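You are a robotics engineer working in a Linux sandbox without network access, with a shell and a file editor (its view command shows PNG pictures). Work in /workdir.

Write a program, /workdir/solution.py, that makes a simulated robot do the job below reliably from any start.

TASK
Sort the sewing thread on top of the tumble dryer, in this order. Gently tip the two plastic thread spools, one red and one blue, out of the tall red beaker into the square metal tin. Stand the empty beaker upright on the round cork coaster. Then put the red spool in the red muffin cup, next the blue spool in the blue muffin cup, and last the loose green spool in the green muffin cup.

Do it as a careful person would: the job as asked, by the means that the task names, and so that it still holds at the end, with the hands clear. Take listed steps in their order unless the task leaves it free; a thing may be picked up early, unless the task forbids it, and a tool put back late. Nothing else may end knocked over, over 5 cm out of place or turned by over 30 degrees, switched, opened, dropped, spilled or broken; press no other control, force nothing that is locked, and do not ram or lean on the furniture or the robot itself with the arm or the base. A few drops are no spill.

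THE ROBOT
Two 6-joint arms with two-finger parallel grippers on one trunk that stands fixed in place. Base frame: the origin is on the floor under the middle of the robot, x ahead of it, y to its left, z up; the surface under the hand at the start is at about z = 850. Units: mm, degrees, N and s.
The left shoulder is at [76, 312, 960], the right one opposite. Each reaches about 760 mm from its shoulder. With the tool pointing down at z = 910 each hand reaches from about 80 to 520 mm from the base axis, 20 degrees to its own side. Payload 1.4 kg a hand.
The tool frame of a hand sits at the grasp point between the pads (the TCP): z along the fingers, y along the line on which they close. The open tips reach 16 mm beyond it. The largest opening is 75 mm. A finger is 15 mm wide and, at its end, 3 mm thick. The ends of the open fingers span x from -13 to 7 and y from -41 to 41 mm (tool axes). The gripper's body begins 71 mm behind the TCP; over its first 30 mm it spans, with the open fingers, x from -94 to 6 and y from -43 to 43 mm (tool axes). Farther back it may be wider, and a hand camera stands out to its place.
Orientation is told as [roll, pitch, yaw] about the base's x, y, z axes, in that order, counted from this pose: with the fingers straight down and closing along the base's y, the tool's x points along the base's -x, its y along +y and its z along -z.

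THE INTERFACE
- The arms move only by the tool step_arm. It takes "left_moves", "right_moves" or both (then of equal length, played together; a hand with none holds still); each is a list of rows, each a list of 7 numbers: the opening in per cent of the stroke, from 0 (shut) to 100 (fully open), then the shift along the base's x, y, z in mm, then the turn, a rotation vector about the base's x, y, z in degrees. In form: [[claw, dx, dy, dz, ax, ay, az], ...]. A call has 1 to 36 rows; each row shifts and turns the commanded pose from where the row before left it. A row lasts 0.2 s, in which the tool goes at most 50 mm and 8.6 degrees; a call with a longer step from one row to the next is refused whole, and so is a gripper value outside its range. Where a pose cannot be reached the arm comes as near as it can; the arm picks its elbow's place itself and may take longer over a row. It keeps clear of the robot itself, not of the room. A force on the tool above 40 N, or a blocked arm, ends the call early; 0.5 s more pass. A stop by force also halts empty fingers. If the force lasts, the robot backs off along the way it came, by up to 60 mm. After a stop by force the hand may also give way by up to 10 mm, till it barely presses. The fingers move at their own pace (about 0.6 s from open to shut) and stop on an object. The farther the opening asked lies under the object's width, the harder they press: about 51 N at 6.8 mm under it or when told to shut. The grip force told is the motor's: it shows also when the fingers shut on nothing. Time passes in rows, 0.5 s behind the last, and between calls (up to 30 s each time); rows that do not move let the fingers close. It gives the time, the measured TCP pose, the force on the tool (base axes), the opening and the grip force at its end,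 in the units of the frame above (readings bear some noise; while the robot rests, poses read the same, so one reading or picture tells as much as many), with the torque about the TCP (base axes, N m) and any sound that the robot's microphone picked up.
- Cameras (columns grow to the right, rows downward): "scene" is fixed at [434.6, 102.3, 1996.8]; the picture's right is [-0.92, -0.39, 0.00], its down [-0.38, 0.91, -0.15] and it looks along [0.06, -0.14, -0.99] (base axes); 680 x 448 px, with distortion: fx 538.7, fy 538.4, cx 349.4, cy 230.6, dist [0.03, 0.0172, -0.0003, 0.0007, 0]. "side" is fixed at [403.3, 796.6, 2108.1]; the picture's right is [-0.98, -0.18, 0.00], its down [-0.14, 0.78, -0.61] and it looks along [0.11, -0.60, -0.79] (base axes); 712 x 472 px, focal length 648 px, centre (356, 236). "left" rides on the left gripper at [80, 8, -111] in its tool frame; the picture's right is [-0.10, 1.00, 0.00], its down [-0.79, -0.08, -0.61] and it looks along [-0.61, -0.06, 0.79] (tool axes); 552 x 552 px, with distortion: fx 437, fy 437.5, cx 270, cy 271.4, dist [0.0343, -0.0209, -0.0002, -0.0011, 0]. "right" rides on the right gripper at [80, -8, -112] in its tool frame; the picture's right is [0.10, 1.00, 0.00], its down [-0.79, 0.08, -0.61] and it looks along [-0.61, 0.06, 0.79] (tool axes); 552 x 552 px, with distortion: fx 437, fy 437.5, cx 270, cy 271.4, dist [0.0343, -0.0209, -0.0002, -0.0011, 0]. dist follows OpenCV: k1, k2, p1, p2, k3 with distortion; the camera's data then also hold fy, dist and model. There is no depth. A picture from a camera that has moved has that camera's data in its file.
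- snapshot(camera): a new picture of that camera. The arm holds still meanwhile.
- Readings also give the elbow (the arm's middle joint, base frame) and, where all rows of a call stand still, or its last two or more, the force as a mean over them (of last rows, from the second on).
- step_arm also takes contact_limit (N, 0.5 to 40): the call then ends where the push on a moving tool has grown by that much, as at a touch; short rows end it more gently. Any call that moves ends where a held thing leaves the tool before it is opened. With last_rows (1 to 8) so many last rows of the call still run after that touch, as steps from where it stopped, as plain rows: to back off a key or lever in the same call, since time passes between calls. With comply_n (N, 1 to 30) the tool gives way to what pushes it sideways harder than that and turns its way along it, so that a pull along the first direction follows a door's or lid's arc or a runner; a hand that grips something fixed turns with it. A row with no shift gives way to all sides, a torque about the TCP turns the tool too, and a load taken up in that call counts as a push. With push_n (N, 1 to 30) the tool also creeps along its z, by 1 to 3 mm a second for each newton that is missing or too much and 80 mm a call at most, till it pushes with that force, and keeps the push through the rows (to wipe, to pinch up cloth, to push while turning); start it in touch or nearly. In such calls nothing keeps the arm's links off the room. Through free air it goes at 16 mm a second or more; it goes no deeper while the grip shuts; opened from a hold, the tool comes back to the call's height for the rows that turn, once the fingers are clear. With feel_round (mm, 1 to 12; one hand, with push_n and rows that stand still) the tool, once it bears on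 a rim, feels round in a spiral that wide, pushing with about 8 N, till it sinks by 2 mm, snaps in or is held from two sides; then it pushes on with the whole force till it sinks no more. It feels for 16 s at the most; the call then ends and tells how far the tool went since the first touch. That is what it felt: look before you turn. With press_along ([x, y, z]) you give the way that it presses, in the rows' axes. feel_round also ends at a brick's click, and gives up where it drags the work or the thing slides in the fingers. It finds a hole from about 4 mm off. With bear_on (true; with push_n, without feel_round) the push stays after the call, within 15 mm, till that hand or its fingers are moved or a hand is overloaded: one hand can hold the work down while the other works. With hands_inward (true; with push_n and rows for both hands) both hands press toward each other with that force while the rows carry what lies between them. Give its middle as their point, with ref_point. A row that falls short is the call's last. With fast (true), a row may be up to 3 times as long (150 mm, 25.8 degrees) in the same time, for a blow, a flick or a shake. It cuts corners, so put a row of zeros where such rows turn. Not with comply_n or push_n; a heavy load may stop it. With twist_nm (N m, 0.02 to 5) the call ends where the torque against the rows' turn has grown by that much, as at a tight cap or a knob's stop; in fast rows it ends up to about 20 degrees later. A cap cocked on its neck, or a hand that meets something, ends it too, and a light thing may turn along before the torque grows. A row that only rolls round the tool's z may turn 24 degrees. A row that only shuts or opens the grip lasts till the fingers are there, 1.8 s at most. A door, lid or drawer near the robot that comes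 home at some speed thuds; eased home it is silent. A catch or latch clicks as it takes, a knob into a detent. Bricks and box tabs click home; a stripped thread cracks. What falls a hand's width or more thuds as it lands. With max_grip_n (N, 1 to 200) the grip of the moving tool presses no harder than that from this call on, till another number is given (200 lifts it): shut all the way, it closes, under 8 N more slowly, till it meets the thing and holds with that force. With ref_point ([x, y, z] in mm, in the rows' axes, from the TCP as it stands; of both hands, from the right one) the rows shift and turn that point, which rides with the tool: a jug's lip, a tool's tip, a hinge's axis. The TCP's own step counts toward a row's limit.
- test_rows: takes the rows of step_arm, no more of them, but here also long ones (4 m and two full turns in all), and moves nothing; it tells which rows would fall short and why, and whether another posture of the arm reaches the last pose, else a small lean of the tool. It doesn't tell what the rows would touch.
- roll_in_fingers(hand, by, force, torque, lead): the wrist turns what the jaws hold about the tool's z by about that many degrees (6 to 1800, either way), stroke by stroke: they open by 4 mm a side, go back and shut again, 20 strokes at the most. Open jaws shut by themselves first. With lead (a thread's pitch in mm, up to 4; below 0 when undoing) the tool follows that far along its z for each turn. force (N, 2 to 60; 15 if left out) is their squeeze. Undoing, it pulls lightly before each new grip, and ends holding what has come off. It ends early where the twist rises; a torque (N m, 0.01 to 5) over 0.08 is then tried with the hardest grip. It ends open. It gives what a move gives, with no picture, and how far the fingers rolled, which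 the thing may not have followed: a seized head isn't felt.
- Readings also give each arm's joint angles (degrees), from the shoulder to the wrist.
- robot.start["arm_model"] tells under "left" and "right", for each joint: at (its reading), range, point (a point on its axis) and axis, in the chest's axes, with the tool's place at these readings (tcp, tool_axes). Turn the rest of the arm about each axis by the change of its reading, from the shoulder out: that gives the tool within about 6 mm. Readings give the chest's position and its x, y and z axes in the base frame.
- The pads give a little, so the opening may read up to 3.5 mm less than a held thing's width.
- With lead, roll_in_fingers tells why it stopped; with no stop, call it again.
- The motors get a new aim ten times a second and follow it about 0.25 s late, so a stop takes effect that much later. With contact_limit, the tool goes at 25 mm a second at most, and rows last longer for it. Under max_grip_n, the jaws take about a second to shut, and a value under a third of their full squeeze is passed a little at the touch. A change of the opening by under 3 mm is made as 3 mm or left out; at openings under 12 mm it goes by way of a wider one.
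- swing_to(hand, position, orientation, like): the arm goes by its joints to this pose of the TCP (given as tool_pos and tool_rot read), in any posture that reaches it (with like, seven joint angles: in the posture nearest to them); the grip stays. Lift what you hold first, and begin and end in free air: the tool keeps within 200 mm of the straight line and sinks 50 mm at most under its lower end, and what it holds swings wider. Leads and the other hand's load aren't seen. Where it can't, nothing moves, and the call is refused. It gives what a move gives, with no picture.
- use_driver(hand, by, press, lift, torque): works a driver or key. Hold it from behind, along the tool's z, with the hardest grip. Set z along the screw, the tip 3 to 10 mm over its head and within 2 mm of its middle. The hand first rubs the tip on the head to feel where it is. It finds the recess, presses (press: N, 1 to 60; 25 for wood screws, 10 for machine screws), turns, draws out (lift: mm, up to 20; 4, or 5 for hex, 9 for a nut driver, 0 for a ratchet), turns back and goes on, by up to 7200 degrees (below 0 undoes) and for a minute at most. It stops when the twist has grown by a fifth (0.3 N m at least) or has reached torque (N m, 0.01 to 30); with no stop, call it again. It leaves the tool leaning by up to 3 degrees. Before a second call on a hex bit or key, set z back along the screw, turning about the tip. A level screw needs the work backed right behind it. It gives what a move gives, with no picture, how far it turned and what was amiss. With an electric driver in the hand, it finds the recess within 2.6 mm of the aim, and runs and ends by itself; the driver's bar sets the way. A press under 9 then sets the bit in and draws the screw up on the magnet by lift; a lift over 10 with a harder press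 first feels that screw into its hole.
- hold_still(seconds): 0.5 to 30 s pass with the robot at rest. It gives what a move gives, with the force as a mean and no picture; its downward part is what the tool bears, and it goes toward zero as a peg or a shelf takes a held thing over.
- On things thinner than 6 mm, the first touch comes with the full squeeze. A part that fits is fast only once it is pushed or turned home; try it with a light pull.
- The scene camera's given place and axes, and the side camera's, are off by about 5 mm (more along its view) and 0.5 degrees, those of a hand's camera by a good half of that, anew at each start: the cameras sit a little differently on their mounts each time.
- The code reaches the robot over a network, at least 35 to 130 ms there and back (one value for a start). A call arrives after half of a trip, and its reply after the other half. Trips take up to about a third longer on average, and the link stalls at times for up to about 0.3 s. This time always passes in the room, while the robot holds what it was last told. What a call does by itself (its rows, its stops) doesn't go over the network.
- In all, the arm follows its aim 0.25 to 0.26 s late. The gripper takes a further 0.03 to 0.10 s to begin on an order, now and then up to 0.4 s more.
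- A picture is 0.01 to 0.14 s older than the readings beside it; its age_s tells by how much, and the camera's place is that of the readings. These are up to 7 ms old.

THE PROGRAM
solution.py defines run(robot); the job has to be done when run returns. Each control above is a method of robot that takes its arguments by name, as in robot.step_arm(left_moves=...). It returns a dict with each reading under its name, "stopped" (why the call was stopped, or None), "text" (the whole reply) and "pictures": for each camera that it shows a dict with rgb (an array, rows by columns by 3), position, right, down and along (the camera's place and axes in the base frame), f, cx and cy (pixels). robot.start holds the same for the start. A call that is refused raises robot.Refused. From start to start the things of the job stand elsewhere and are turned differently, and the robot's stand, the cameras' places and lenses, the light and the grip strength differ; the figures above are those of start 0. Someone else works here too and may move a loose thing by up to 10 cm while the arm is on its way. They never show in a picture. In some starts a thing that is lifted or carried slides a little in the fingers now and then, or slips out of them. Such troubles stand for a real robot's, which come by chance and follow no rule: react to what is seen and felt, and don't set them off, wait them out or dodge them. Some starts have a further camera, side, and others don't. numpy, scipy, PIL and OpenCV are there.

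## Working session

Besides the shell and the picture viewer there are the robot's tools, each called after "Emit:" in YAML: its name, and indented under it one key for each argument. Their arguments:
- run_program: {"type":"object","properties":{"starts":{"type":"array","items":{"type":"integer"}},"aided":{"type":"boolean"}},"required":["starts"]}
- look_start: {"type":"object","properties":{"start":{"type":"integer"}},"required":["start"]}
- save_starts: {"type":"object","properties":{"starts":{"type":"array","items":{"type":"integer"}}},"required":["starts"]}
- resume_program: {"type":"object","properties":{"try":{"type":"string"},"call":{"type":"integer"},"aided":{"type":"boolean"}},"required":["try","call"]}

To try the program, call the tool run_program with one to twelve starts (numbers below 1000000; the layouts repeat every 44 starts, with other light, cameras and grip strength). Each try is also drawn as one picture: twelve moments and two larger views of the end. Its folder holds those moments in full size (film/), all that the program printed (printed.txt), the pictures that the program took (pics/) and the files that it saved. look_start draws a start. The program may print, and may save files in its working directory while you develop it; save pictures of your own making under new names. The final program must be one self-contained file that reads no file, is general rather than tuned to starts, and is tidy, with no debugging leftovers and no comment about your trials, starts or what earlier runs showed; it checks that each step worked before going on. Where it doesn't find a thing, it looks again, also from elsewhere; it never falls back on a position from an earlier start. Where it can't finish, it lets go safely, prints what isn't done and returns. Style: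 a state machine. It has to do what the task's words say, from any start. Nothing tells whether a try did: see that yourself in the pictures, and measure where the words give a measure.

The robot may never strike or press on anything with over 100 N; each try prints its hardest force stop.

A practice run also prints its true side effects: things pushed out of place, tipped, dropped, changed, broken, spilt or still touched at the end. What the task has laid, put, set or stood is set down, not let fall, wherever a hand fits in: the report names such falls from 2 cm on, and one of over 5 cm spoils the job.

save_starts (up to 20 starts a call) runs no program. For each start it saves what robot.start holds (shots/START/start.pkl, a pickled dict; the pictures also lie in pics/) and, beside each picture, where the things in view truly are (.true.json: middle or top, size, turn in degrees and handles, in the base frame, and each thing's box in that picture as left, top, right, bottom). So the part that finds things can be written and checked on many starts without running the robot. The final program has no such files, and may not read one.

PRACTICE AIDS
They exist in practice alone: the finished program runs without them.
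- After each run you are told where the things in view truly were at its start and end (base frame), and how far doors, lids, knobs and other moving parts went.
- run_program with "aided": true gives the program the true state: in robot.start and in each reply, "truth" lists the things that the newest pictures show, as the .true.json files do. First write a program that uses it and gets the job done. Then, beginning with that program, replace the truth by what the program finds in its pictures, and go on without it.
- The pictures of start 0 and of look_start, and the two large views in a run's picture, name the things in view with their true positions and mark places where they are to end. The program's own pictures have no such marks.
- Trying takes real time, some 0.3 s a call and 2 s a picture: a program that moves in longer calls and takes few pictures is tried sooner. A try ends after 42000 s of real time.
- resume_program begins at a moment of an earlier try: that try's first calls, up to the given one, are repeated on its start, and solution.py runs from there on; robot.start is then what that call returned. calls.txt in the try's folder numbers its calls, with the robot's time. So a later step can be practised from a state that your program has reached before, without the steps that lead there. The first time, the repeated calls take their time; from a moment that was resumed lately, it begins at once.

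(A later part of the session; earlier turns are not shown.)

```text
start 520193: the program ran to its end; ended at 208 s after 129 calls; force stops 0; side effects: none; picture: runs/023_start520193/film.png
truly, at the start (base frame, mm): plastic beaker middle [531.0, 285.0, 915.0], turned -66.0 degrees; square cake tin middle [518.0, 87.0, 875.0], turned 10.0 degrees; coaster middle [420.0, 273.0, 852.0], turned 0.0 degrees; thread spool middle [526.0, 297.0, 875.0], turned -72.0 degrees; silicone muffin cup middle [410.0, -87.0, 866.0], turned 0.0 degrees; thread spool middle [537.0, 272.0, 878.0], turned -71.0 degrees; silicone muffin cup middle [491.0, -81.0, 866.0], turned 97.0 degrees; thread spool middle [423.0, -162.0, 870.0], turned -139.0 degrees; silicone muffin cup middle [561.0, -203.0, 866.0], turned -153.0 degrees; tumble dryer start button middle [344.0, -225.0, 760.0], slid to -0.0 (shut 0.0, open 2.0); washing machine soap drawer middle [447.0, -404.0, 770.0], slid to 0.0 (shut 0.0, open 200.0); gym towel middle [590.0, -460.0, 856.0], its own corners [[802.0, -537.0, 853.0], [802.0, -530.0, 859.0], [381.0, -530.0, 859.0], [381.0, -534.0, 853.0]], 52% lying open; linen napkin middle [521.0, 571.0, 914.0], its own corners [[363.0, 394.0, 916.0], [686.0, 415.0, 915.0], [672.0, 737.0, 917.0], [349.0, 717.0, 915.0]], 100% lying open; laundry cabinet right drawer middle [504.0, 597.0, 778.0], slid to 0.0 (shut 0.0, open 370.0); tumble dryer water tank middle [418.0, 218.0, 768.0], slid to 0.0 (shut 0.0, open 200.0); tumble dryer program dial middle [336.0, 35.0, 776.0], turned to -0.0 degrees (shut 0.0, open 315.0)
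truly, at the end (base frame, mm): plastic beaker middle [421.0, 274.0, 920.0], turned -89.0 degrees; square cake tin middle [518.0, 87.0, 875.0], turned 10.0 degrees; coaster middle [420.0, 273.0, 852.0], turned 0.0 degrees; thread spool middle [406.0, -87.0, 878.0], turned 85.0 degrees; silicone muffin cup middle [410.0, -87.0, 866.0], turned 0.0 degrees; thread spool middle [492.0, -79.0, 874.0], turned 124.0 degrees; silicone muffin cup middle [491.0, -81.0, 866.0], turned 97.0 degrees; thread spool middle [567.0, -203.0, 875.0], turned -104.0 degrees; silicone muffin cup middle [561.0, -203.0, 866.0], turned -153.0 degrees; tumble dryer water tank middle [418.0, 218.0, 768.0], slid to 0.0 (shut 0.0, open 200.0); washing machine soap drawer middle [447.0, -404.0, 770.0], slid to 0.0 (shut 0.0, open 200.0); tumble dryer power button middle [344.0, -120.0, 760.0], slid to -0.0 (shut 0.0, open 2.0); tumble dryer program dial middle [336.0, 35.0, 776.0], turned to -0.0 degrees (shut 0.0, open 315.0); linen napkin middle [521.0, 571.0, 914.0], its own corners [[363.0, 394.0, 916.0], [686.0, 415.0, 915.0], [672.0, 737.0, 917.0], [349.0, 717.0, 915.0]], 100% lying open; gym towel middle [590.0, -460.0, 856.0], its own corners [[802.0, -537.0, 853.0], [802.0, -530.0, 859.0], [381.0, -530.0, 859.0], [381.0, -534.0, 853.0]], 52% lying open; washing machine program dial middle [356.0, -585.0, 776.0], turned to -0.0 degrees (shut 0.0, open 315.0)
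truly, parts that move: tumble dryer start button slides from 0 (shut) to 2 (open) mm: -0 at the start, -0 to -0 on the way, -0 at the end; washing machine soap drawer slides from 0 (shut) to 200 (open) mm: 0 at the start, 0 to 0 on the way, 0 at the end; laundry cabinet right drawer slides from 0 (shut) to 370 (open) mm: 0 at the start, 0 to 0 on the way, 0 at the end; tumble dryer water tank slides from 0 (shut) to 200 (open) mm: 0 at the start, 0 to 0 on the way, 0 at the end; tumble dryer program dial turns from 0 (shut) to 315 (open) degrees: -0 at the start, -0 to -0 on the way, -0 at the end; washing machine program dial turns from 0 (shut) to 315 (open) degrees: -0 at the start, -0 to -0 on the way, -0 at the end; tumble dryer power button slides from 0 (shut) to 2 (open) mm: -0 at the start, -0 to -0 on the way, -0 at the end
Done.

start 446172: the program ran to its end; ended at 198 s after 119 calls; force stops 0; side effects: none; picture: runs/023_start446172/film.png
truly, at the start (base frame, mm): plastic beaker middle [649.0, 200.0, 915.0], turned 163.0 degrees; square cake tin middle [560.0, 11.0, 875.0], turned 1.0 degrees; coaster middle [475.0, 222.0, 852.0], turned 142.0 degrees; thread spool middle [661.0, 197.0, 875.0], turned 171.0 degrees; silicone muffin cup middle [468.0, -156.0, 866.0], turned -106.0 degrees; thread spool middle [635.0, 205.0, 877.0], turned 170.0 degrees; silicone muffin cup middle [572.0, -151.0, 866.0], turned -49.0 degrees; thread spool middle [408.0, -248.0, 870.0], turned 6.0 degrees; silicone muffin cup middle [715.0, -217.0, 866.0], turned 135.0 degrees; tumble dryer water tank middle [418.0, 218.0, 768.0], slid to 0.0 (shut 0.0, open 200.0); tumble dryer start button middle [344.0, -225.0, 760.0], slid to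 -0.0 (shut 0.0, open 2.0); washing machine soap drawer middle [447.0, -404.0, 770.0], slid to 0.0 (shut 0.0, open 200.0); tumble dryer program dial middle [336.0, 35.0, 776.0], turned to -0.0 degrees (shut 0.0, open 315.0); washing machine program dial middle [356.0, -585.0, 776.0], turned to -0.0 degrees (shut 0.0, open 315.0); gym towel middle [590.0, -460.0, 856.0], its own corners [[802.0, -537.0, 853.0], [802.0, -530.0, 859.0], [381.0, -530.0, 859.0], [381.0, -534.0, 853.0]], 52% lying open; linen napkin middle [521.0, 571.0, 914.0], its own corners [[363.0, 394.0, 916.0], [686.0, 415.0, 915.0], [672.0, 737.0, 917.0], [349.0, 717.0, 915.0]], 100% lying open
truly, at the end (base frame, mm): plastic beaker middle [477.0, 224.0, 920.0], turned 156.0 degrees; square cake tin middle [560.0, 11.0, 875.0], turned 1.0 degrees; coaster middle [475.0, 222.0, 852.0], turned 141.0 degrees; thread spool middle [468.0, -156.0, 873.0], turned 138.0 degrees; silicone muffin cup middle [468.0, -156.0, 866.0], turned -106.0 degrees; thread spool middle [573.0, -150.0, 876.0], turned -35.0 degrees; silicone muffin cup middle [572.0, -151.0, 866.0], turned -49.0 degrees; thread spool middle [711.0, -217.0, 879.0], turned -17.0 degrees; silicone muffin cup middle [715.0, -217.0, 866.0], turned 134.0 degrees; tumble dryer water tank middle [418.0, 218.0, 768.0], slid to 0.0 (shut 0.0, open 200.0); washing machine soap drawer middle [447.0, -404.0, 770.0], slid to 0.0 (shut 0.0, open 200.0); tumble dryer program dial middle [336.0, 35.0, 776.0], turned to -0.0 degrees (shut 0.0, open 315.0); linen napkin middle [521.0, 571.0, 914.0], its own corners [[363.0, 394.0, 916.0], [686.0, 415.0, 915.0], [672.0, 737.0, 917.0], [349.0, 717.0, 915.0]], 100% lying open; gym towel middle [590.0, -460.0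, 856.0], its own corners [[802.0, -537.0, 853.0], [802.0, -530.0, 859.0], [381.0, -530.0, 859.0], [381.0, -534.0, 853.0]], 52% lying open; washing machine program dial middle [356.0, -585.0, 776.0], turned to -0.0 degrees (shut 0.0, open 315.0)
truly, parts that move: tumble dryer water tank slides from 0 (shut) to 200 (open) mm: 0 at the start, 0 to 0 on the way, 0 at the end; tumble dryer start button slides from 0 (shut) to 2 (open) mm: -0 at the start, -0 to -0 on the way, -0 at the end; washing machine soap drawer slides from 0 (shut) to 200 (open) mm: 0 at the start, 0 to 0 on the way, 0 at the end; tumble dryer program dial turns from 0 (shut) to 315 (open) degrees: -0 at the start, -0 to -0 on the way, -0 at the end; washing machine program dial turns from 0 (shut) to 315 (open) degrees: -0 at the start, -0 to -0 on the way, -0 at the end; laundry cabinet right drawer slides from 0 (shut) to 370 (open) mm: 0 at the start, 0 to 0 on the way, 0 at the end; tumble dryer power button slides from 0 (shut) to 2 (open) mm: -0 at the start, -0 to -0 on the way, -0 at the end
Done.

start 347183: the program ran to its end; ended at 297 s after 162 calls; force stops 0; side effects: none; picture: runs/023_start347183/film.png
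truly, at the start (base frame, mm): plastic beaker middle [704.0, 296.0, 915.0], turned 97.0 degrees; square cake tin middle [691.0, 88.0, 875.0], turned 176.0 degrees; coaster middle [481.0, 211.0, 852.0], turned 132.0 degrees; thread spool middle [706.0, 283.0, 875.0], turned 105.0 degrees; silicone muffin cup middle [504.0, -140.0, 866.0], turned 0.0 degrees; thread spool middle [702.0, 310.0, 877.0], turned 104.0 degrees; silicone muffin cup middle [594.0, -140.0, 866.0], turned 0.0 degrees; thread spool middle [553.0, -214.0, 870.0], turned -122.0 degrees; silicone muffin cup middle [798.0, -214.0, 866.0], turned 79.0 degrees; tumble dryer start button middle [344.0, -225.0, 760.0], slid to -0.0 (shut 0.0, open 2.0); washing machine soap drawer middle [447.0, -404.0, 770.0], slid to 0.0 (shut 0.0, open 200.0); gym towel middle [590.0, -460.0, 856.0], its own corners [[802.0, -537.0, 853.0], [802.0, -530.0, 859.0], [381.0, -530.0, 859.0], [381.0, -534.0, 853.0]], 52% lying open; linen napkin middle [521.0, 571.0, 914.0], its own corners [[363.0, 394.0, 916.0], [686.0, 415.0, 915.0], [672.0, 737.0, 917.0], [349.0, 717.0, 915.0]], 100% lying open; laundry cabinet right drawer middle [504.0, 597.0, 778.0], slid to 0.0 (shut 0.0, open 370.0); washing machine program dial middle [356.0, -585.0, 776.0], turned to -0.0 degrees (shut 0.0, open 315.0); tumble dryer water tank middle [418.0, 218.0, 768.0], slid to 0.0 (shut 0.0, open 200.0)
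truly, at the end (base frame, mm): plastic beaker middle [483.0, 211.0, 920.0], turned 52.0 degrees; square cake tin middle [688.0, 92.0, 875.0], turned 177.0 degrees; coaster middle [481.0, 211.0, 852.0], turned 132.0 degrees; thread spool middle [504.0, -140.0, 873.0], turned 148.0 degrees; silicone muffin cup middle [504.0, -140.0, 866.0], turned 0.0 degrees; thread spool middle [594.0, -140.0, 873.0], turned 106.0 degrees; silicone muffin cup middle [594.0, -140.0, 866.0], turned 0.0 degrees; thread spool middle [793.0, -216.0, 879.0], turned -77.0 degrees; silicone muffin cup middle [798.0, -214.0, 866.0], turned 79.0 degrees; tumble dryer water tank middle [418.0, 218.0, 768.0], slid to 0.0 (shut 0.0, open 200.0); washing machine soap drawer middle [447.0, -404.0, 770.0], slid to 0.0 (shut 0.0, open 200.0); tumble dryer power button middle [344.0, -120.0, 760.0], slid to -0.0 (shut 0.0, open 2.0); tumble dryer program dial middle [336.0, 35.0, 776.0], turned to -0.0 degrees (shut 0.0, open 315.0); linen napkin middle [521.0, 571.0, 914.0], its own corners [[363.0, 394.0, 916.0], [686.0, 415.0, 915.0], [672.0, 737.0, 917.0], [349.0, 717.0, 915.0]], 100% lying open; gym towel middle [590.0, -460.0, 856.0], its own corners [[802.0, -537.0, 853.0], [802.0, -530.0, 859.0], [381.0, -530.0, 859.0], [381.0, -534.0, 853.0]], 52% lying open; washing machine program dial middle [356.0, -585.0, 776.0], turned to -0.0 degrees (shut 0.0, open 315.0)
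truly, parts that move: tumble dryer start button slides from 0 (shut) to 2 (open) mm: -0 at the start, -0 to -0 on the way, -0 at the end; washing machine soap drawer slides from 0 (shut) to 200 (open) mm: 0 at the start, 0 to 0 on the way, 0 at the end; laundry cabinet right drawer slides from 0 (shut) to 370 (open) mm: 0 at the start, 0 to 0 on the way, 0 at the end; washing machine program dial turns from 0 (shut) to 315 (open) degrees: -0 at the start, -0 to -0 on the way, -0 at the end; tumble dryer water tank slides from 0 (shut) to 200 (open) mm: 0 at the start, 0 to 0 on the way, 0 at the end; tumble dryer program dial turns from 0 (shut) to 315 (open) degrees: -0 at the start, -0 to -0 on the way, -0 at the end; tumble dryer power button slides from 0 (shut) to 2 (open) mm: -0 at the start, -0 to -0 on the way, -0 at the end; iron heat dial turns from 0 (shut) to 270 (open) degrees: 0 at the start, 0 to 0 on the way, 0 at the end
Done.

start 439934: the program ran to its end; ended at 222 s after 134 calls; force stops 0; side effects: none; picture: runs/023_start439934/film.png
truly, at the start (base frame, mm): plastic beaker middle [669.0, 188.0, 915.0], turned -66.0 degrees; square cake tin middle [535.0, 0.0, 875.0], turned -92.0 degrees; coaster middle [543.0, 180.0, 852.0], turned 170.0 degrees; thread spool middle [664.0, 200.0, 875.0], turned -58.0 degrees; silicone muffin cup middle [499.0, -166.0, 866.0], turned 110.0 degrees; thread spool middle [675.0, 175.0, 877.0], turned -59.0 degrees; silicone muffin cup middle [618.0, -162.0, 866.0], turned -17.0 degrees; thread spool middle [502.0, -274.0, 870.0], turned -9.0 degrees; silicone muffin cup middle [671.0, -325.0, 866.0], turned 140.0 degrees; tumble dryer start button middle [444.0, -325.0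, 760.0], slid to -0.0 (shut 0.0, open 2.0); tumble dryer power button middle [444.0, -220.0, 760.0], slid to -0.0 (shut 0.0, open 2.0); tumble dryer program dial middle [436.0, -65.0, 776.0], turned to -0.0 degrees (shut 0.0, open 315.0); washing machine soap drawer middle [547.0, -504.0, 770.0], slid to 0.0 (shut 0.0, open 200.0); tumble dryer water tank middle [518.0, 118.0, 768.0], slid to 0.0 (shut 0.0, open 200.0); linen napkin middle [621.0, 471.0, 914.0], its own corners [[463.0, 294.0, 916.0], [786.0, 315.0, 915.0], [772.0, 637.0, 917.0], [449.0, 617.0, 915.0]], 100% lying open; laundry cabinet right drawer middle [604.0, 497.0, 778.0], slid to 0.0 (shut 0.0, open 370.0)
truly, at the end (base frame, mm): plastic beaker middle [537.0, 179.0, 920.0], turned -89.0 degrees; square cake tin middle [535.0, 0.0, 875.0], turned -92.0 degrees; coaster middle [543.0, 180.0, 852.0], turned 170.0 degrees; thread spool middle [498.0, -167.0, 873.0], turned -45.0 degrees; silicone muffin cup middle [498.0, -166.0, 866.0], turned 111.0 degrees; thread spool middle [618.0, -164.0, 872.0], turned -32.0 degrees; silicone muffin cup middle [618.0, -164.0, 866.0], turned -19.0 degrees; thread spool middle [672.0, -323.0, 875.0], turned -74.0 degrees; silicone muffin cup middle [671.0, -325.0, 866.0], turned 140.0 degrees; tumble dryer start button middle [444.0, -325.0, 760.0], slid to -0.0 (shut 0.0, open 2.0); tumble dryer power button middle [444.0, -220.0, 760.0], slid to -0.0 (shut 0.0, open 2.0); tumble dryer program dial middle [436.0, -65.0, 776.0], turned to -0.0 degrees (shut 0.0, open 315.0); linen napkin middle [621.0, 471.0, 914.0], its own corners [[463.0, 294.0, 916.0], [786.0, 315.0, 915.0], [772.0, 637.0, 917.0], [449.0, 617.0, 915.0]], 100% lying open; tumble dryer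 water tank middle [518.0, 118.0, 768.0], slid to 0.0 (shut 0.0, open 200.0); washing machine soap drawer middle [547.0, -504.0, 770.0], slid to 0.0 (shut 0.0, open 200.0)
truly, parts that move: tumble dryer start button slides from 0 (shut) to 2 (open) mm: -0 at the start, -0 to -0 on the way, -0 at the end; tumble dryer power button slides from 0 (shut) to 2 (open) mm: -0 at the start, -0 to -0 on the way, -0 at the end; tumble dryer program dial turns from 0 (shut) to 315 (open) degrees: -0 at the start, -0 to -0 on the way, -0 at the end; washing machine soap drawer slides from 0 (shut) to 200 (open) mm: 0 at the start, 0 to 0 on the way, 0 at the end; tumble dryer water tank slides from 0 (shut) to 200 (open) mm: 0 at the start, 0 to 0 on the way, 0 at the end; laundry cabinet right drawer slides from 0 (shut) to 370 (open) mm: 0 at the start, 0 to 0 on the way, 0 at the end; washing machine program dial turns from 0 (shut) to 315 (open) degrees: -0 at the start, -0 to -0 on the way, -0 at the end; tumble dryer door turns from 0 (shut) to 130 (open) degrees: 0 at the start, 0 to 0 on the way, 0 at the end
Done.

start 206035: the program ran to its end; ended at 283 s after 179 calls; force stops 0; side effects: none; picture: runs/023_start206035/film.png
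truly, at the start (base frame, mm): plastic beaker middle [674.0, 279.0, 915.0], turned 112.0 degrees; square cake tin middle [561.0, 35.0, 875.0], turned -82.0 degrees; coaster middle [499.0, 246.0, 852.0], turned -49.0 degrees; thread spool middle [679.0, 267.0, 875.0], turned 120.0 degrees; silicone muffin cup middle [509.0, -132.0, 866.0], turned -13.0 degrees; thread spool middle [668.0, 292.0, 877.0], turned 119.0 degrees; silicone muffin cup middle [622.0, -140.0, 866.0], turned 0.0 degrees; thread spool middle [471.0, -211.0, 870.0], turned 135.0 degrees; silicone muffin cup middle [798.0, -223.0, 866.0], turned -120.0 degrees; tumble dryer start button middle [394.0, -225.0, 760.0], slid to -0.0 (shut 0.0, open 2.0); washing machine soap drawer middle [497.0, -404.0, 770.0], slid to 0.0 (shut 0.0, open 200.0); tumble dryer water tank middle [468.0, 218.0, 768.0], slid to 0.0 (shut 0.0, open 200.0); gym towel middle [640.0, -460.0, 856.0], its own corners [[852.0, -537.0, 853.0], [852.0, -530.0, 859.0], [431.0, -530.0, 859.0], [431.0, -534.0, 853.0]], 52% lying open; tumble dryer program dial middle [386.0, 35.0, 776.0], turned to -0.0 degrees (shut 0.0, open 315.0); linen napkin middle [571.0, 571.0, 914.0], its own corners [[413.0, 394.0, 916.0], [736.0, 415.0, 915.0], [722.0, 737.0, 917.0], [399.0, 717.0, 915.0]], 100% lying open; laundry cabinet right drawer middle [554.0, 597.0, 778.0], slid to 0.0 (shut 0.0, open 370.0)
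truly, at the end (base frame, mm): plastic beaker middle [502.0, 246.0, 920.0], turned 74.0 degrees; square cake tin middle [558.0, 32.0, 875.0], turned -80.0 degrees; coaster middle [499.0, 246.0, 852.0], turned -49.0 degrees; thread spool middle [506.0, -131.0, 878.0], turned -169.0 degrees; silicone muffin cup middle [509.0, -133.0, 866.0], turned -14.0 degrees; thread spool middle [622.0, -140.0, 872.0], turned 90.0 degrees; silicone muffin cup middle [622.0, -140.0, 866.0], turned 0.0 degrees; thread spool middle [792.0, -218.0, 875.0], turned -174.0 degrees; silicone muffin cup middle [796.0, -222.0, 866.0], turned -117.0 degrees; tumble dryer start button middle [394.0, -225.0, 760.0], slid to -0.0 (shut 0.0, open 2.0); tumble dryer water tank middle [468.0, 218.0, 768.0], slid to 0.0 (shut 0.0, open 200.0); tumble dryer power button middle [394.0, -120.0, 760.0], slid to -0.0 (shut 0.0, open 2.0); washing machine soap drawer middle [497.0, -404.0, 770.0], slid to 0.0 (shut 0.0, open 200.0); tumble dryer program dial middle [386.0, 35.0, 776.0], turned to -0.0 degrees (shut 0.0, open 315.0); washing machine program dial middle [406.0, -585.0, 776.0], turned to -0.0 degrees (shut 0.0, open 315.0); linen napkin middle [571.0, 571.0, 914.0], its own corners [[413.0, 394.0, 916.0], [736.0, 415.0, 915.0], [722.0, 737.0, 917.0], [399.0, 717.0, 915.0]], 100% lying open
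truly, parts that move: tumble dryer start button slides from 0 (shut) to 2 (open) mm: -0 at the start, -0 to -0 on the way, -0 at the end; washing machine soap drawer slides from 0 (shut) to 200 (open) mm: 0 at the start, 0 to 0 on the way, 0 at the end; tumble dryer water tank slides from 0 (shut) to 200 (open) mm: 0 at the start, 0 to 0 on the way, 0 at the end; tumble dryer program dial turns from 0 (shut) to 315 (open) degrees: -0 at the start, -0 to -0 on the way, -0 at the end; laundry cabinet right drawer slides from 0 (shut) to 370 (open) mm: 0 at the start, 0 to 0 on the way, 0 at the end; washing machine program dial turns from 0 (shut) to 315 (open) degrees: -0 at the start, -0 to -0 on the way, -0 at the end; tumble dryer power button slides from 0 (shut) to 2 (open) mm: -0 at the start, -0 to -0 on the way, -0 at the end
Setback: the fingers missed the blue spool
Setback: the fingers missed the blue spool
Done.

start 916206: the program ran to its end; ended at 335 s after 173 calls; force stops 0; side effects: none; picture: runs/023_start916206/film.png
truly, at the start (base frame, mm): plastic beaker middle [749.0, 267.0, 915.0], turned -141.0 degrees; square cake tin middle [610.0, 44.0, 875.0], turned -170.0 degrees; coaster middle [520.0, 245.0, 852.0], turned 107.0 degrees; thread spool middle [759.0, 275.0, 875.0], turned -147.0 degrees; silicone muffin cup middle [582.0, -140.0, 866.0], turned 0.0 degrees; silicone muffin cup middle [692.0, -138.0, 866.0], turned -105.0 degrees; thread spool middle [647.0, -243.0, 870.0], turned 17.0 degrees; silicone muffin cup middle [818.0, -188.0, 866.0], turned -139.0 degrees; tumble dryer water tank middle [418.0, 218.0, 768.0], slid to 0.0 (shut 0.0, open 200.0); tumble dryer start button middle [344.0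, -225.0, 760.0], slid to -0.0 (shut 0.0, open 2.0); washing machine soap drawer middle [447.0, -404.0, 770.0], slid to 0.0 (shut 0.0, open 200.0); tumble dryer program dial middle [336.0, 35.0, 776.0], turned to -0.0 degrees (shut 0.0, open 315.0); gym towel middle [590.0, -460.0, 856.0], its own corners [[802.0, -537.0, 853.0], [802.0, -530.0, 859.0], [381.0, -530.0, 859.0], [381.0, -534.0, 853.0]], 52% lying open; washing machine program dial middle [356.0, -585.0, 776.0], turned to -0.0 degrees (shut 0.0, open 315.0); linen napkin middle [521.0, 571.0, 914.0], its own corners [[363.0, 394.0, 916.0], [686.0, 415.0, 915.0], [672.0, 737.0, 917.0], [349.0, 717.0, 915.0]], 100% lying open; laundry cabinet right drawer middle [504.0, 597.0, 778.0], slid to 0.0 (shut 0.0, open 370.0)
truly, at the end (base frame, mm): plastic beaker middle [517.0, 245.0, 920.0], turned -168.0 degrees; square cake tin middle [608.0, 36.0, 875.0], turned -169.0 degrees; coaster middle [520.0, 245.0, 852.0], turned 107.0 degrees; thread spool middle [584.0, -140.0, 873.0], turned 133.0 degrees; silicone muffin cup middle [584.0, -140.0, 866.0], turned 0.0 degrees; thread spool middle [697.0, -138.0, 872.0], turned 86.0 degrees; silicone muffin cup middle [697.0, -138.0, 866.0], turned -103.0 degrees; thread spool middle [815.0, -184.0, 875.0], turned 2.0 degrees; silicone muffin cup middle [818.0, -188.0, 866.0], turned -139.0 degrees; tumble dryer start button middle [344.0, -225.0, 760.0], slid to -0.0 (shut 0.0, open 2.0); tumble dryer water tank middle [418.0, 218.0, 768.0], slid to 0.0 (shut 0.0, open 200.0); washing machine soap drawer middle [447.0, -404.0, 770.0], slid to 0.0 (shut 0.0, open 200.0); tumble dryer power button middle [344.0, -120.0, 760.0], slid to -0.0 (shut 0.0, open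 2.0); linen napkin middle [521.0, 571.0, 914.0], its own corners [[363.0, 394.0, 916.0], [686.0, 415.0, 915.0], [672.0, 737.0, 917.0], [349.0, 717.0, 915.0]], 100% lying open; tumble dryer program dial middle [336.0, 35.0, 776.0], turned to -0.0 degrees (shut 0.0, open 315.0); gym towel middle [590.0, -460.0, 856.0], its own corners [[802.0, -537.0, 853.0], [802.0, -530.0, 859.0], [381.0, -530.0, 859.0], [381.0, -534.0, 853.0]], 52% lying open
truly, parts that move: tumble dryer water tank slides from 0 (shut) to 200 (open) mm: 0 at the start, 0 to 0 on the way, 0 at the end; tumble dryer start button slides from 0 (shut) to 2 (open) mm: -0 at the start, -0 to -0 on the way, -0 at the end; washing machine soap drawer slides from 0 (shut) to 200 (open) mm: 0 at the start, 0 to 0 on the way, 0 at the end; tumble dryer program dial turns from 0 (shut) to 315 (open) degrees: -0 at the start, -0 to -0 on the way, -0 at the end; washing machine program dial turns from 0 (shut) to 315 (open) degrees: -0 at the start, -0 to -0 on the way, -0 at the end; laundry cabinet right drawer slides from 0 (shut) to 370 (open) mm: 0 at the start, 0 to 0 on the way, 0 at the end; tumble dryer power button slides from 0 (shut) to 2 (open) mm: -0 at the start, -0 to -0 on the way, -0 at the end; iron heat dial turns from 0 (shut) to 270 (open) degrees: 0 at the start, 0 to 0 on the way, 0 at the end
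Done.

start 520891: the program ran to its end; ended at 295 s after 175 calls; force stops 0; side effects: none; picture: runs/023_start520891/film.png
truly, at the start (base frame, mm): plastic beaker middle [699.0, 281.0, 915.0], turned 159.0 degrees; square cake tin middle [601.0, 37.0, 875.0], turned -7.0 degrees; coaster middle [476.0, 234.0, 852.0], turned -2.0 degrees; thread spool middle [711.0, 277.0, 875.0], turned 167.0 degrees; silicone muffin cup middle [498.0, -129.0, 866.0], turned -18.0 degrees; thread spool middle [686.0, 287.0, 877.0], turned 166.0 degrees; silicone muffin cup middle [600.0, -143.0, 866.0], turned -7.0 degrees; thread spool middle [529.0, -213.0, 870.0], turned 15.0 degrees; silicone muffin cup middle [790.0, -211.0, 866.0], turned 117.0 degrees; tumble dryer start button middle [344.0, -225.0, 760.0], slid to -0.0 (shut 0.0, open 2.0); washing machine soap drawer middle [447.0, -404.0, 770.0], slid to 0.0 (shut 0.0, open 200.0); gym towel middle [590.0, -460.0, 856.0], its own corners [[802.0, -537.0, 853.0], [802.0, -530.0, 859.0], [381.0, -530.0, 859.0], [381.0, -534.0, 853.0]], 52% lying open; linen napkin middle [521.0, 571.0, 914.0], its own corners [[363.0, 394.0, 916.0], [686.0, 415.0, 915.0], [672.0, 737.0, 917.0], [349.0, 717.0, 915.0]], 100% lying open; laundry cabinet right drawer middle [504.0, 597.0, 778.0], slid to 0.0 (shut 0.0, open 370.0); tumble dryer water tank middle [418.0, 218.0, 768.0], slid to 0.0 (shut 0.0, open 200.0); tumble dryer program dial middle [336.0, 35.0, 776.0], turned to -0.0 degrees (shut 0.0, open 315.0)
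truly, at the end (base frame, mm): plastic beaker middle [474.0, 235.0, 920.0], turned 132.0 degrees; square cake tin middle [597.0, 42.0, 875.0], turned -7.0 degrees; coaster middle [476.0, 234.0, 852.0], turned -2.0 degrees; thread spool middle [499.0, -127.0, 876.0], turned 118.0 degrees; silicone muffin cup middle [498.0, -129.0, 866.0], turned -18.0 degrees; thread spool middle [604.0, -144.0, 875.0], turned -30.0 degrees; silicone muffin cup middle [600.0, -143.0, 866.0], turned -7.0 degrees; thread spool middle [789.0, -216.0, 875.0], turned 72.0 degrees; silicone muffin cup middle [790.0, -211.0, 866.0], turned 117.0 degrees; tumble dryer water tank middle [418.0, 218.0, 768.0], slid to 0.0 (shut 0.0, open 200.0); washing machine soap drawer middle [447.0, -404.0, 770.0], slid to 0.0 (shut 0.0, open 200.0); tumble dryer power button middle [344.0, -120.0, 760.0], slid to -0.0 (shut 0.0, open 2.0); linen napkin middle [521.0, 571.0, 914.0], its own corners [[363.0, 394.0, 916.0], [686.0, 415.0, 915.0], [672.0, 737.0, 917.0], [349.0, 717.0, 915.0]], 100% lying open; tumble dryer program dial middle [336.0, 35.0, 776.0], turned to -0.0 degrees (shut 0.0, open 315.0); gym towel middle [590.0, -460.0, 856.0], its own corners [[802.0, -537.0, 853.0], [802.0, -530.0, 859.0], [381.0, -530.0, 859.0], [381.0, -534.0, 853.0]], 52% lying open; washing machine program dial middle [356.0, -585.0, 776.0], turned to -0.0 degrees (shut 0.0, open 315.0)
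truly, parts that move: tumble dryer start button slides from 0 (shut) to 2 (open) mm: -0 at the start, -0 to -0 on the way, -0 at the end; washing machine soap drawer slides from 0 (shut) to 200 (open) mm: 0 at the start, 0 to 0 on the way, 0 at the end; laundry cabinet right drawer slides from 0 (shut) to 370 (open) mm: 0 at the start, 0 to 0 on the way, 0 at the end; tumble dryer water tank slides from 0 (shut) to 200 (open) mm: 0 at the start, 0 to 0 on the way, 0 at the end; tumble dryer program dial turns from 0 (shut) to 315 (open) degrees: -0 at the start, -0 to -0 on the way, -0 at the end; washing machine program dial turns from 0 (shut) to 315 (open) degrees: -0 at the start, -0 to -0 on the way, -0 at the end; tumble dryer power button slides from 0 (shut) to 2 (open) mm: -0 at the start, -0 to -0 on the way, -0 at the end; iron heat dial turns from 0 (shut) to 270 (open) degrees: 0 at the start, 0 to 0 on the way, 0 at the end
Done.

start 845197: the program ran to its end; ended at 489 s after 263 calls; force stops 0; side effects: thread spool on the floor; silicone muffin cup was pushed out of place; silicone muffin cup was dropped, not set down; picture: runs/023_start845197/film.png
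truly, at the start (base frame, mm): plastic beaker middle [622.0, 213.0, 915.0], turned 152.0 degrees; square cake tin middle [540.0, 42.0, 875.0], turned 0.0 degrees; coaster middle [438.0, 237.0, 852.0], turned -96.0 degrees; thread spool middle [633.0, 207.0, 875.0], turned 160.0 degrees; silicone muffin cup middle [445.0, -117.0, 866.0], turned 60.0 degrees; thread spool middle [609.0, 219.0, 877.0], turned 159.0 degrees; silicone muffin cup middle [550.0, -128.0, 866.0], turned 0.0 degrees; thread spool middle [456.0, -264.0, 870.0], turned -49.0 degrees; silicone muffin cup middle [681.0, -212.0, 866.0], turned -77.0 degrees; tumble dryer start button middle [394.0, -275.0, 760.0], slid to -0.0 (shut 0.0, open 2.0); tumble dryer power button middle [394.0, -170.0, 760.0], slid to -0.0 (shut 0.0, open 2.0); washing machine soap drawer middle [497.0, -454.0, 770.0], slid to 0.0 (shut 0.0, open 200.0); tumble dryer water tank middle [468.0, 168.0, 768.0], slid to 0.0 (shut 0.0, open 200.0); tumble dryer program dial middle [386.0, -15.0, 776.0], turned to -0.0 degrees (shut 0.0, open 315.0); gym towel middle [640.0, -510.0, 856.0], its own corners [[852.0, -587.0, 853.0], [852.0, -580.0, 859.0], [431.0, -580.0, 859.0], [431.0, -584.0, 853.0]], 52% lying open; linen napkin middle [571.0, 521.0, 914.0], its own corners [[413.0, 344.0, 916.0], [736.0, 365.0, 915.0], [722.0, 687.0, 917.0], [399.0, 667.0, 915.0]], 100% lying open
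truly, at the end (base frame, mm): plastic beaker middle [438.0, 234.0, 920.0], turned 173.0 degrees; square cake tin middle [540.0, 42.0, 875.0], turned 0.0 degrees; coaster middle [438.0, 237.0, 852.0], turned -96.0 degrees; silicone muffin cup middle [287.0, 44.0, 16.0], turned 172.0 degrees; thread spool middle [522.0, -14.0, 868.0], turned 62.0 degrees; silicone muffin cup middle [550.0, -128.0, 866.0], turned 0.0 degrees; thread spool middle [456.0, -264.0, 870.0], turned -49.0 degrees; silicone muffin cup middle [681.0, -212.0, 866.0], turned -77.0 degrees; tumble dryer power button middle [394.0, -170.0, 760.0], slid to -0.0 (shut 0.0, open 2.0); tumble dryer water tank middle [468.0, 168.0, 768.0], slid to 0.0 (shut 0.0, open 200.0); washing machine soap drawer middle [497.0, -454.0, 770.0], slid to 0.0 (shut 0.0, open 200.0); linen napkin middle [571.0, 521.0, 914.0], its own corners [[413.0, 344.0, 916.0], [736.0, 365.0, 915.0], [722.0, 687.0, 917.0], [399.0, 667.0, 915.0]], 100% lying open; tumble dryer program dial middle [386.0, -15.0, 776.0], turned to -0.0 degrees (shut 0.0, open 315.0)
truly, parts that move: tumble dryer start button slides from 0 (shut) to 2 (open) mm: -0 at the start, -0 to -0 on the way, -0 at the end; tumble dryer power button slides from 0 (shut) to 2 (open) mm: -0 at the start, -0 to -0 on the way, -0 at the end; washing machine soap drawer slides from 0 (shut) to 200 (open) mm: 0 at the start, 0 to 0 on the way, 0 at the end; tumble dryer water tank slides from 0 (shut) to 200 (open) mm: 0 at the start, 0 to 0 on the way, 0 at the end; tumble dryer program dial turns from 0 (shut) to 315 (open) degrees: -0 at the start, -0 to -0 on the way, -0 at the end; laundry cabinet right drawer slides from 0 (shut) to 370 (open) mm: 0 at the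 start, 0 to 0 on the way, 0 at the end; washing machine program dial turns from 0 (shut) to 315 (open) degrees: -0 at the start, -0 to -0 on the way, -0 at the end
Setback: the right arm stopped: stopped in row 2 (right hand): the held thing left the tool; the commanded pose is now the measured one
Setback: the red cup is nowhere to be seen
Setback: the red cup is nowhere to be seen
Setback: the red cup is nowhere to be seen
Setback: the red cup is nowhere to be seen
Not done: the red spool is not in its cup; the blue spool is not in its cup; the green spool is not in its cup.

start 801841: the program ran to its end; ended at 269 s after 151 calls; force stops 0; side effects: none; picture: runs/023_start801841/film.png
truly, at the start (base frame, mm): plastic beaker middle [526.0, 175.0, 915.0], turned 161.0 degrees; square cake tin middle [500.0, -9.0, 875.0], turned -100.0 degrees; coaster middle [416.0, 225.0, 852.0], turned 180.0 degrees; thread spool middle [538.0, 171.0, 875.0], turned 155.0 degrees; silicone muffin cup middle [380.0, -190.0, 866.0], turned 0.0 degrees; thread spool middle [513.0, 180.0, 878.0], turned 156.0 degrees; silicone muffin cup middle [470.0, -190.0, 866.0], turned 0.0 degrees; thread spool middle [383.0, -274.0, 870.0], turned 64.0 degrees; silicone muffin cup middle [561.0, -256.0, 866.0], turned -152.0 degrees; tumble dryer start button middle [344.0, -275.0, 760.0], slid to -0.0 (shut 0.0, open 2.0); tumble dryer water tank middle [418.0, 168.0, 768.0], slid to 0.0 (shut 0.0, open 200.0); tumble dryer power button middle [344.0, -170.0, 760.0], slid to -0.0 (shut 0.0, open 2.0); washing machine soap drawer middle [447.0, -454.0, 770.0], slid to 0.0 (shut 0.0, open 200.0); tumble dryer program dial middle [336.0, -15.0, 776.0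], turned to -0.0 degrees (shut 0.0, open 315.0); linen napkin middle [521.0, 521.0, 914.0], its own corners [[363.0, 344.0, 916.0], [686.0, 365.0, 915.0], [672.0, 687.0, 917.0], [349.0, 667.0, 915.0]], 100% lying open; gym towel middle [590.0, -510.0, 856.0], its own corners [[802.0, -587.0, 853.0], [802.0, -580.0, 859.0], [381.0, -580.0, 859.0], [381.0, -584.0, 853.0]], 52% lying open
truly, at the end (base frame, mm): plastic beaker middle [415.0, 225.0, 920.0], turned 167.0 degrees; square cake tin middle [500.0, -9.0, 875.0], turned -100.0 degrees; coaster middle [416.0, 225.0, 852.0], turned 180.0 degrees; thread spool middle [380.0, -189.0, 872.0], turned 88.0 degrees; silicone muffin cup middle [380.0, -190.0, 866.0], turned -1.0 degrees; thread spool middle [467.0, -193.0, 878.0], turned 53.0 degrees; silicone muffin cup middle [470.0, -190.0, 866.0], turned 1.0 degrees; thread spool middle [563.0, -256.0, 875.0], turned 49.0 degrees; silicone muffin cup middle [561.0, -256.0, 866.0], turned -153.0 degrees; tumble dryer power button middle [344.0, -170.0, 760.0], slid to -0.0 (shut 0.0, open 2.0); tumble dryer water tank middle [418.0, 168.0, 768.0], slid to 0.0 (shut 0.0, open 200.0); linen napkin middle [521.0, 521.0, 914.0], its own corners [[363.0, 344.0, 916.0], [686.0, 365.0, 915.0], [672.0, 687.0, 917.0], [349.0, 667.0, 915.0]], 100% lying open; washing machine soap drawer middle [447.0, -454.0, 770.0], slid to 0.0 (shut 0.0, open 200.0); tumble dryer program dial middle [336.0, -15.0, 776.0], turned to -0.0 degrees (shut 0.0, open 315.0); gym towel middle [590.0, -510.0, 856.0], its own corners [[802.0, -587.0, 853.0], [802.0, -580.0, 859.0], [381.0, -580.0, 859.0], [381.0, -584.0, 853.0]], 52% lying open; laundry cabinet right drawer middle [504.0, 547.0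, 778.0], slid to 0.0 (shut 0.0, open 370.0)
truly, parts that move: tumble dryer start button slides from 0 (shut) to 2 (open) mm: -0 at the start, -0 to -0 on the way, -0 at the end; tumble dryer water tank slides from 0 (shut) to 200 (open) mm: 0 at the start, 0 to 0 on the way, 0 at the end; tumble dryer power button slides from 0 (shut) to 2 (open) mm: -0 at the start, -0 to -0 on the way, -0 at the end; washing machine soap drawer slides from 0 (shut) to 200 (open) mm: 0 at the start, 0 to 0 on the way, 0 at the end; tumble dryer program dial turns from 0 (shut) to 315 (open) degrees: -0 at the start, -0 to -0 on the way, -0 at the end; laundry cabinet right drawer slides from 0 (shut) to 370 (open) mm: 0 at the start, 0 to 0 on the way, 0 at the end; washing machine program dial turns from 0 (shut) to 315 (open) degrees: -0 at the start, -0 to -0 on the way, -0 at the end; tumble dryer drum turns from 0 (shut) to 120 (open) degrees: 0 at the start, 0 to 0 on the way, 0 at the end
Done.
```

```bash
cd /workdir/runs/023_start845197; head -c 600 calls.txt; echo; grep -n "left the tool" calls.txt | cut -c1-200; ls pics | tr '\n' ' ' | head -c 1500; ls film
```

```text
1 3.1 s step_arm
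2 5.3 s step_arm
3 7.5 s step_arm
4 9.8 s step_arm
5 9.9 s snapshot
6 10.1 s snapshot
7 10.4 s snapshot
8 10.8 s snapshot
9 13.2 s step_arm
10 13.3 s snapshot
11 15.5 s step_arm
12 15.6 s snapshot
13 19.1 s step_arm
14 19.2 s snapshot
15 20.5 s step_arm
16 22.5 s step_arm
17 24.5 s step_arm
18 26.3 s step_arm
19 28.4 s step_arm
20 28.5 s snapshot
21 33.1 s step_arm
22 33.2 s snapshot
23 37.6 s step_arm
24 38.9 s step_arm
25 40.1 s step_arm
26 47.9 s step_arm
27 51.1 s step_arm
28 52.7 s hold_still
29 55.3 s step_arm
30 62.0 s step_arm
31 62.1 s snapshot
32 67.7 s step_arm
33 6
000_left.json 000_left.png 000_right.json 000_right.png 000_scene.json 000_scene.png 000_side.json 000_side.png 006_scene.json 006_scene.png 007_side.json 007_side.png 008_left.json 008_left.png 009_right.json 009_right.png 011_left.json 011_left.png 014_left.json 014_left.png 016_left.json 016_left.png 024_left.json 024_left.png 026_left.json 026_left.png 039_scene.json 039_scene.png 042_left.json 042_left.png 044_left.json 044_left.png 045_scene.json 045_scene.png 046_side.json 046_side.png 053_left.json 053_left.png 056_left.json 056_left.png 058_right.json 058_right.png 061_right.json 061_right.png 070_right.json 070_right.png 072_right.json 072_right.png 095_scene.json 095_scene.png 096_side.json 096_side.png 097_left.json 097_left.png 098_right.json 098_right.png 099_scene.json 099_scene.png 100_side.json 100_side.png 101_left.json 101_left.png 102_right.json 102_right.png 104_right.json 104_right.png 108_left.json 108_left.png 111_left.json 111_left.png 115_right.json 115_right.png 119_right.json 119_right.png 122_left.json 122_left.png 126_left.json 126_left.png 130_right.json 130_right.png 133_right.json 133_right.png 137_left.json 137_left.png 140_right.json 140_right.png 144_left.json 144_left.png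 150_scene.json 150_scene.png 151_side.json 151_side.png 152_left.json 152_left.png 153_right.json 153_right.png 154_scene.json 154_scene.png 155_side.json 155_side.png 156_left.json 156_left.png 157_right.json 157_right.png 159_right.json 159_right.png 162_left.json 162_l00_0s.png
01_22s.png
02_62s.png
03_84s.png
04_109s.png
05_140s.png
06_184s.png
07_241s.png
08_302s.png
09_357s.png
10_454s.png
11_489s.png
```

View /workdir/runs/023_start845197/film.png

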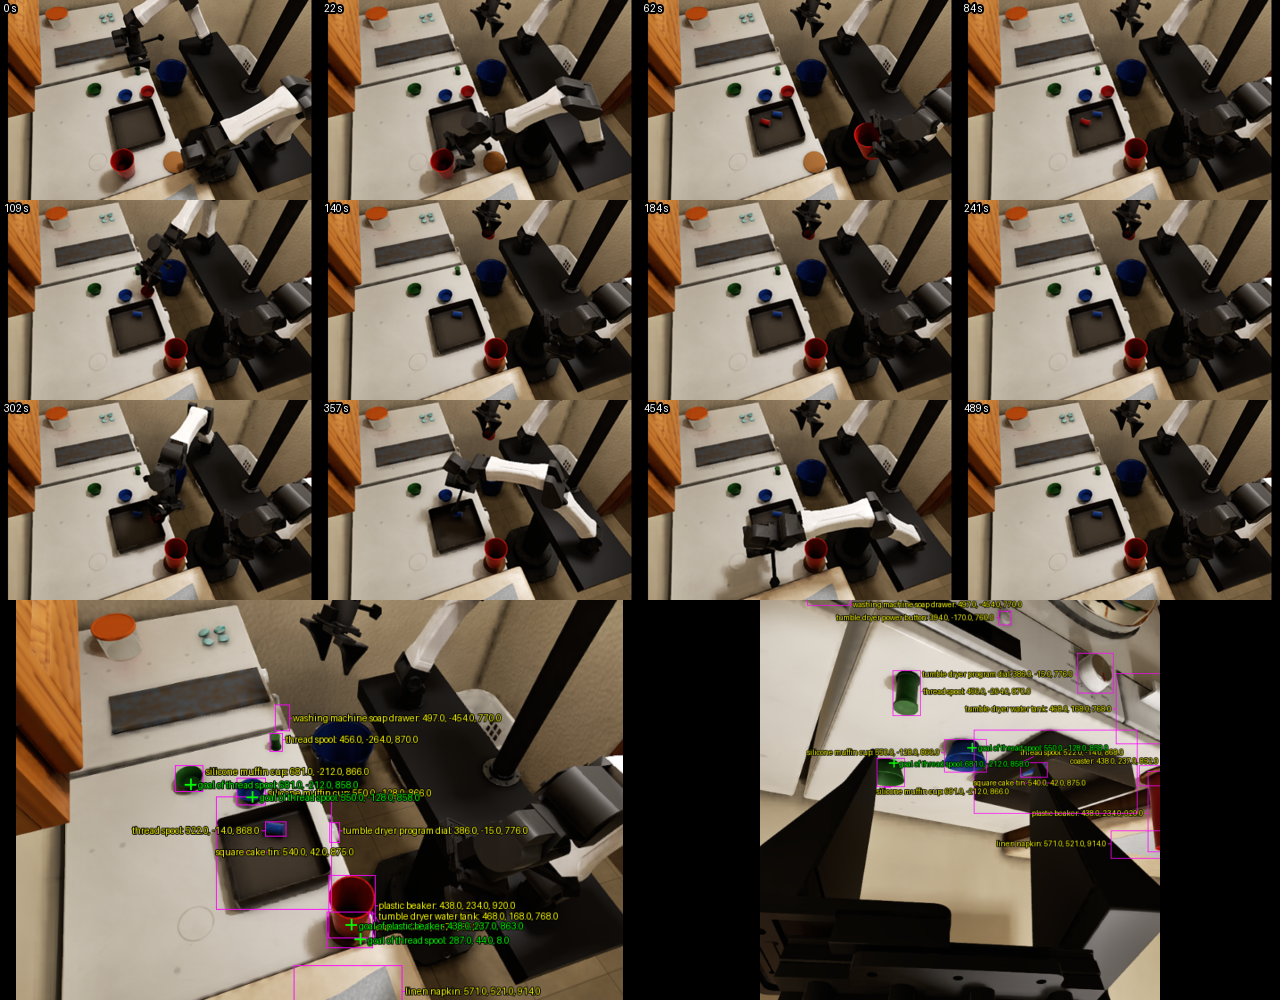

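```bash
cd /workdir/runs/023_start845197; sed -n 52,80p calls.txt | tr '\n' ';'; python3 - <<'EOF'
import cv2,numpy as np
ims=[cv2.imread(f'pics/{n}_right.png') for n in ('061','070','072','098')]
ims=[(255*(im/255)**.6).astype(np.uint8) for im in ims]
cv2.imwrite('/workdir/dev/z.png',cv2.resize(np.hstack(ims),None,fx=.7,fy=.7,interpolation=cv2.INTER_AREA))
EOF
grep -n "def cup_drops" -A42 /workdir/src/p6*.py; grep -n "RELEASE" /workdir/src/*.py | head -3
```

```text
52 96.9 s step_arm;53 98.1 s step_arm;54 100.7 s step_arm;55 103.4 s step_arm;56 103.5 s snapshot;57 107.7 s step_arm;58 107.8 s snapshot;59 109.3 s step_arm;60 111.2 s step_arm;61 112.7 s step_arm;62 113.9 s step_arm;63 115.1 s step_arm;64 116.1 s step_arm;65 118.3 s step_arm;66 124.1 s step_arm;67 126.4 s step_arm;68 128.0 s step_arm;69 129.2 s hold_still;70 130.0 s swing_to;71 131.1 s hold_still;72 132.3 s step_arm;73 135.1 s step_arm;74 137.8 s step_arm;75 138.6 s swing_to;76 138.7 s snapshot;77 139.0 s snapshot;78 139.3 s snapshot;79 139.5 s snapshot;80 140.1 s snapshot;319:    def cup_drops(self, arm, cup, hold, width, rough=False):
320-        """Poses that hold a spool just above a cup's floor, with room to open the fingers."""
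321-        floor = origin(self.scene.pose(cup)) + CUP_FLOOR * UP
322-        heading, pitch, roll = grid(bearing(arm.hand, floor) + np.array([0] if rough else [-30, -15, 0, 15, 30]),
323-                                    np.arange(0, 85, 6), np.arange(-60, 61, 30 if rough else 15))
324-        turned = aim(heading, pitch, roll)
325-        skin = moved(turned @ hold, SKIN["spool"])
326-        middle = origin(turned @ hold)
327-        low = np.average(skin, 1, np.broadcast_to(np.exp(-skin[..., 2:] / 12), skin.shape))
328-        anchor = np.c_[(middle + low)[:, :2] / 2, skin[..., 2].min(-1)]
329-        which, height, short = grid(np.arange(len(turned)), [5, 8, 11, 14, 18, 22, 28, 34, 40], [0, 4, 9, 15])
330-        back = unit((arm_foot(arm.hand) - floor) * [1, 1, 0])
331-        poses = shift(floor + height[:, None] * UP + short[:, None] * back - anchor[which]) @ turned[which]
332-        slant = np.minimum(tilt(turned @ hold), 180 - tilt(turned @ hold))
333-        rest = SPOOL_FLANGE + (SPOOL_HALF - SPOOL_FLANGE) * ramp(slant, 30, 15)
334-        fall = poses[:, 2, 3] + (middle[:, 2] - rest)[which] - floor[2]
335-        merit = -0.15 * fall - 0.55 * np.maximum(fall - 14, 0) - 0.03 * np.abs(roll[which]) - 0.5 * short - 1.5
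336-        balls = np.vstack([hand_balls(width + RELEASE), held_balls("spool", hold)])
337-        return self.moves(arm, poses, merit, balls, 1.5, entries=lambda at: steep_entries(at, 36.0, 14.0), enough=6.5)
338-
339-    def freedom(self, spool):
340-        """Mean free distance round a spool, less what it lies beyond the right arm's easy reach."""
341-        middle, rays, steps = origin(self.scene.pose(spool)), ring(1.0, 0.0, 16), np.arange(0.0, 57.0, 2.0)
342-        extent = ((moved(self.scene.pose(spool), SKETCH["spool"]) - middle) @ rays.T).max(0)
343-        blocked = self.room_at(middle + rays[:, None] * steps[:, None], 0.0, [spool]) < 1.0
344-        free = np.where(blocked.any(1), steps[blocked.argmax(1)] - extent, AMPLE).clip(None, AMPLE)
345-        return free.mean() - 0.2 * max(norm(middle[:2] - arm_foot("right")[:2]) - 600, 0)
346-
347-    def rake_ways(self, wanted, spools):
348-        """Spools and directions in which raking them gives the wanted spool more freedom, with that gain."""
349-        def worth():
350-            return sum(self.freedom(spool) * (1.0 if spool is wanted else 0.4) for spool in spools)
351-
352-        belief, now, found = self.scene.belief, worth(), []
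353-        for spool in spools:
354-            block, place = belief.blocks[spool.name], belief[spool.name]
355-            for way in moved(turn(2, place[2]), ring(1.0, 0.0, 4 if spool.lying else 8)):
356-                gains = []
357-                for share in (0.4, 1.0):
358-                    belief.mean[block[:2]] = place[:2] + share * RAKE_STROKE * way[:2]
359-                    gains.append(worth() - now)
360-                belief.mean[block] = place
361-                if min(gains) > 0.3:
/workdir/src/p6_planner.py:11:GRIP_DEPTH, RELEASE, LEAVE, PRESS, RAKE_STROKE = 6.0, 6.0, 68.0, 2.5, 28.0
/workdir/src/p6_planner.py:336:        balls = np.vstack([hand_balls(width + RELEASE), held_balls("spool", hold)])
/workdir/src/p7_job.py:420:        arm.open(width + RELEASE)
```

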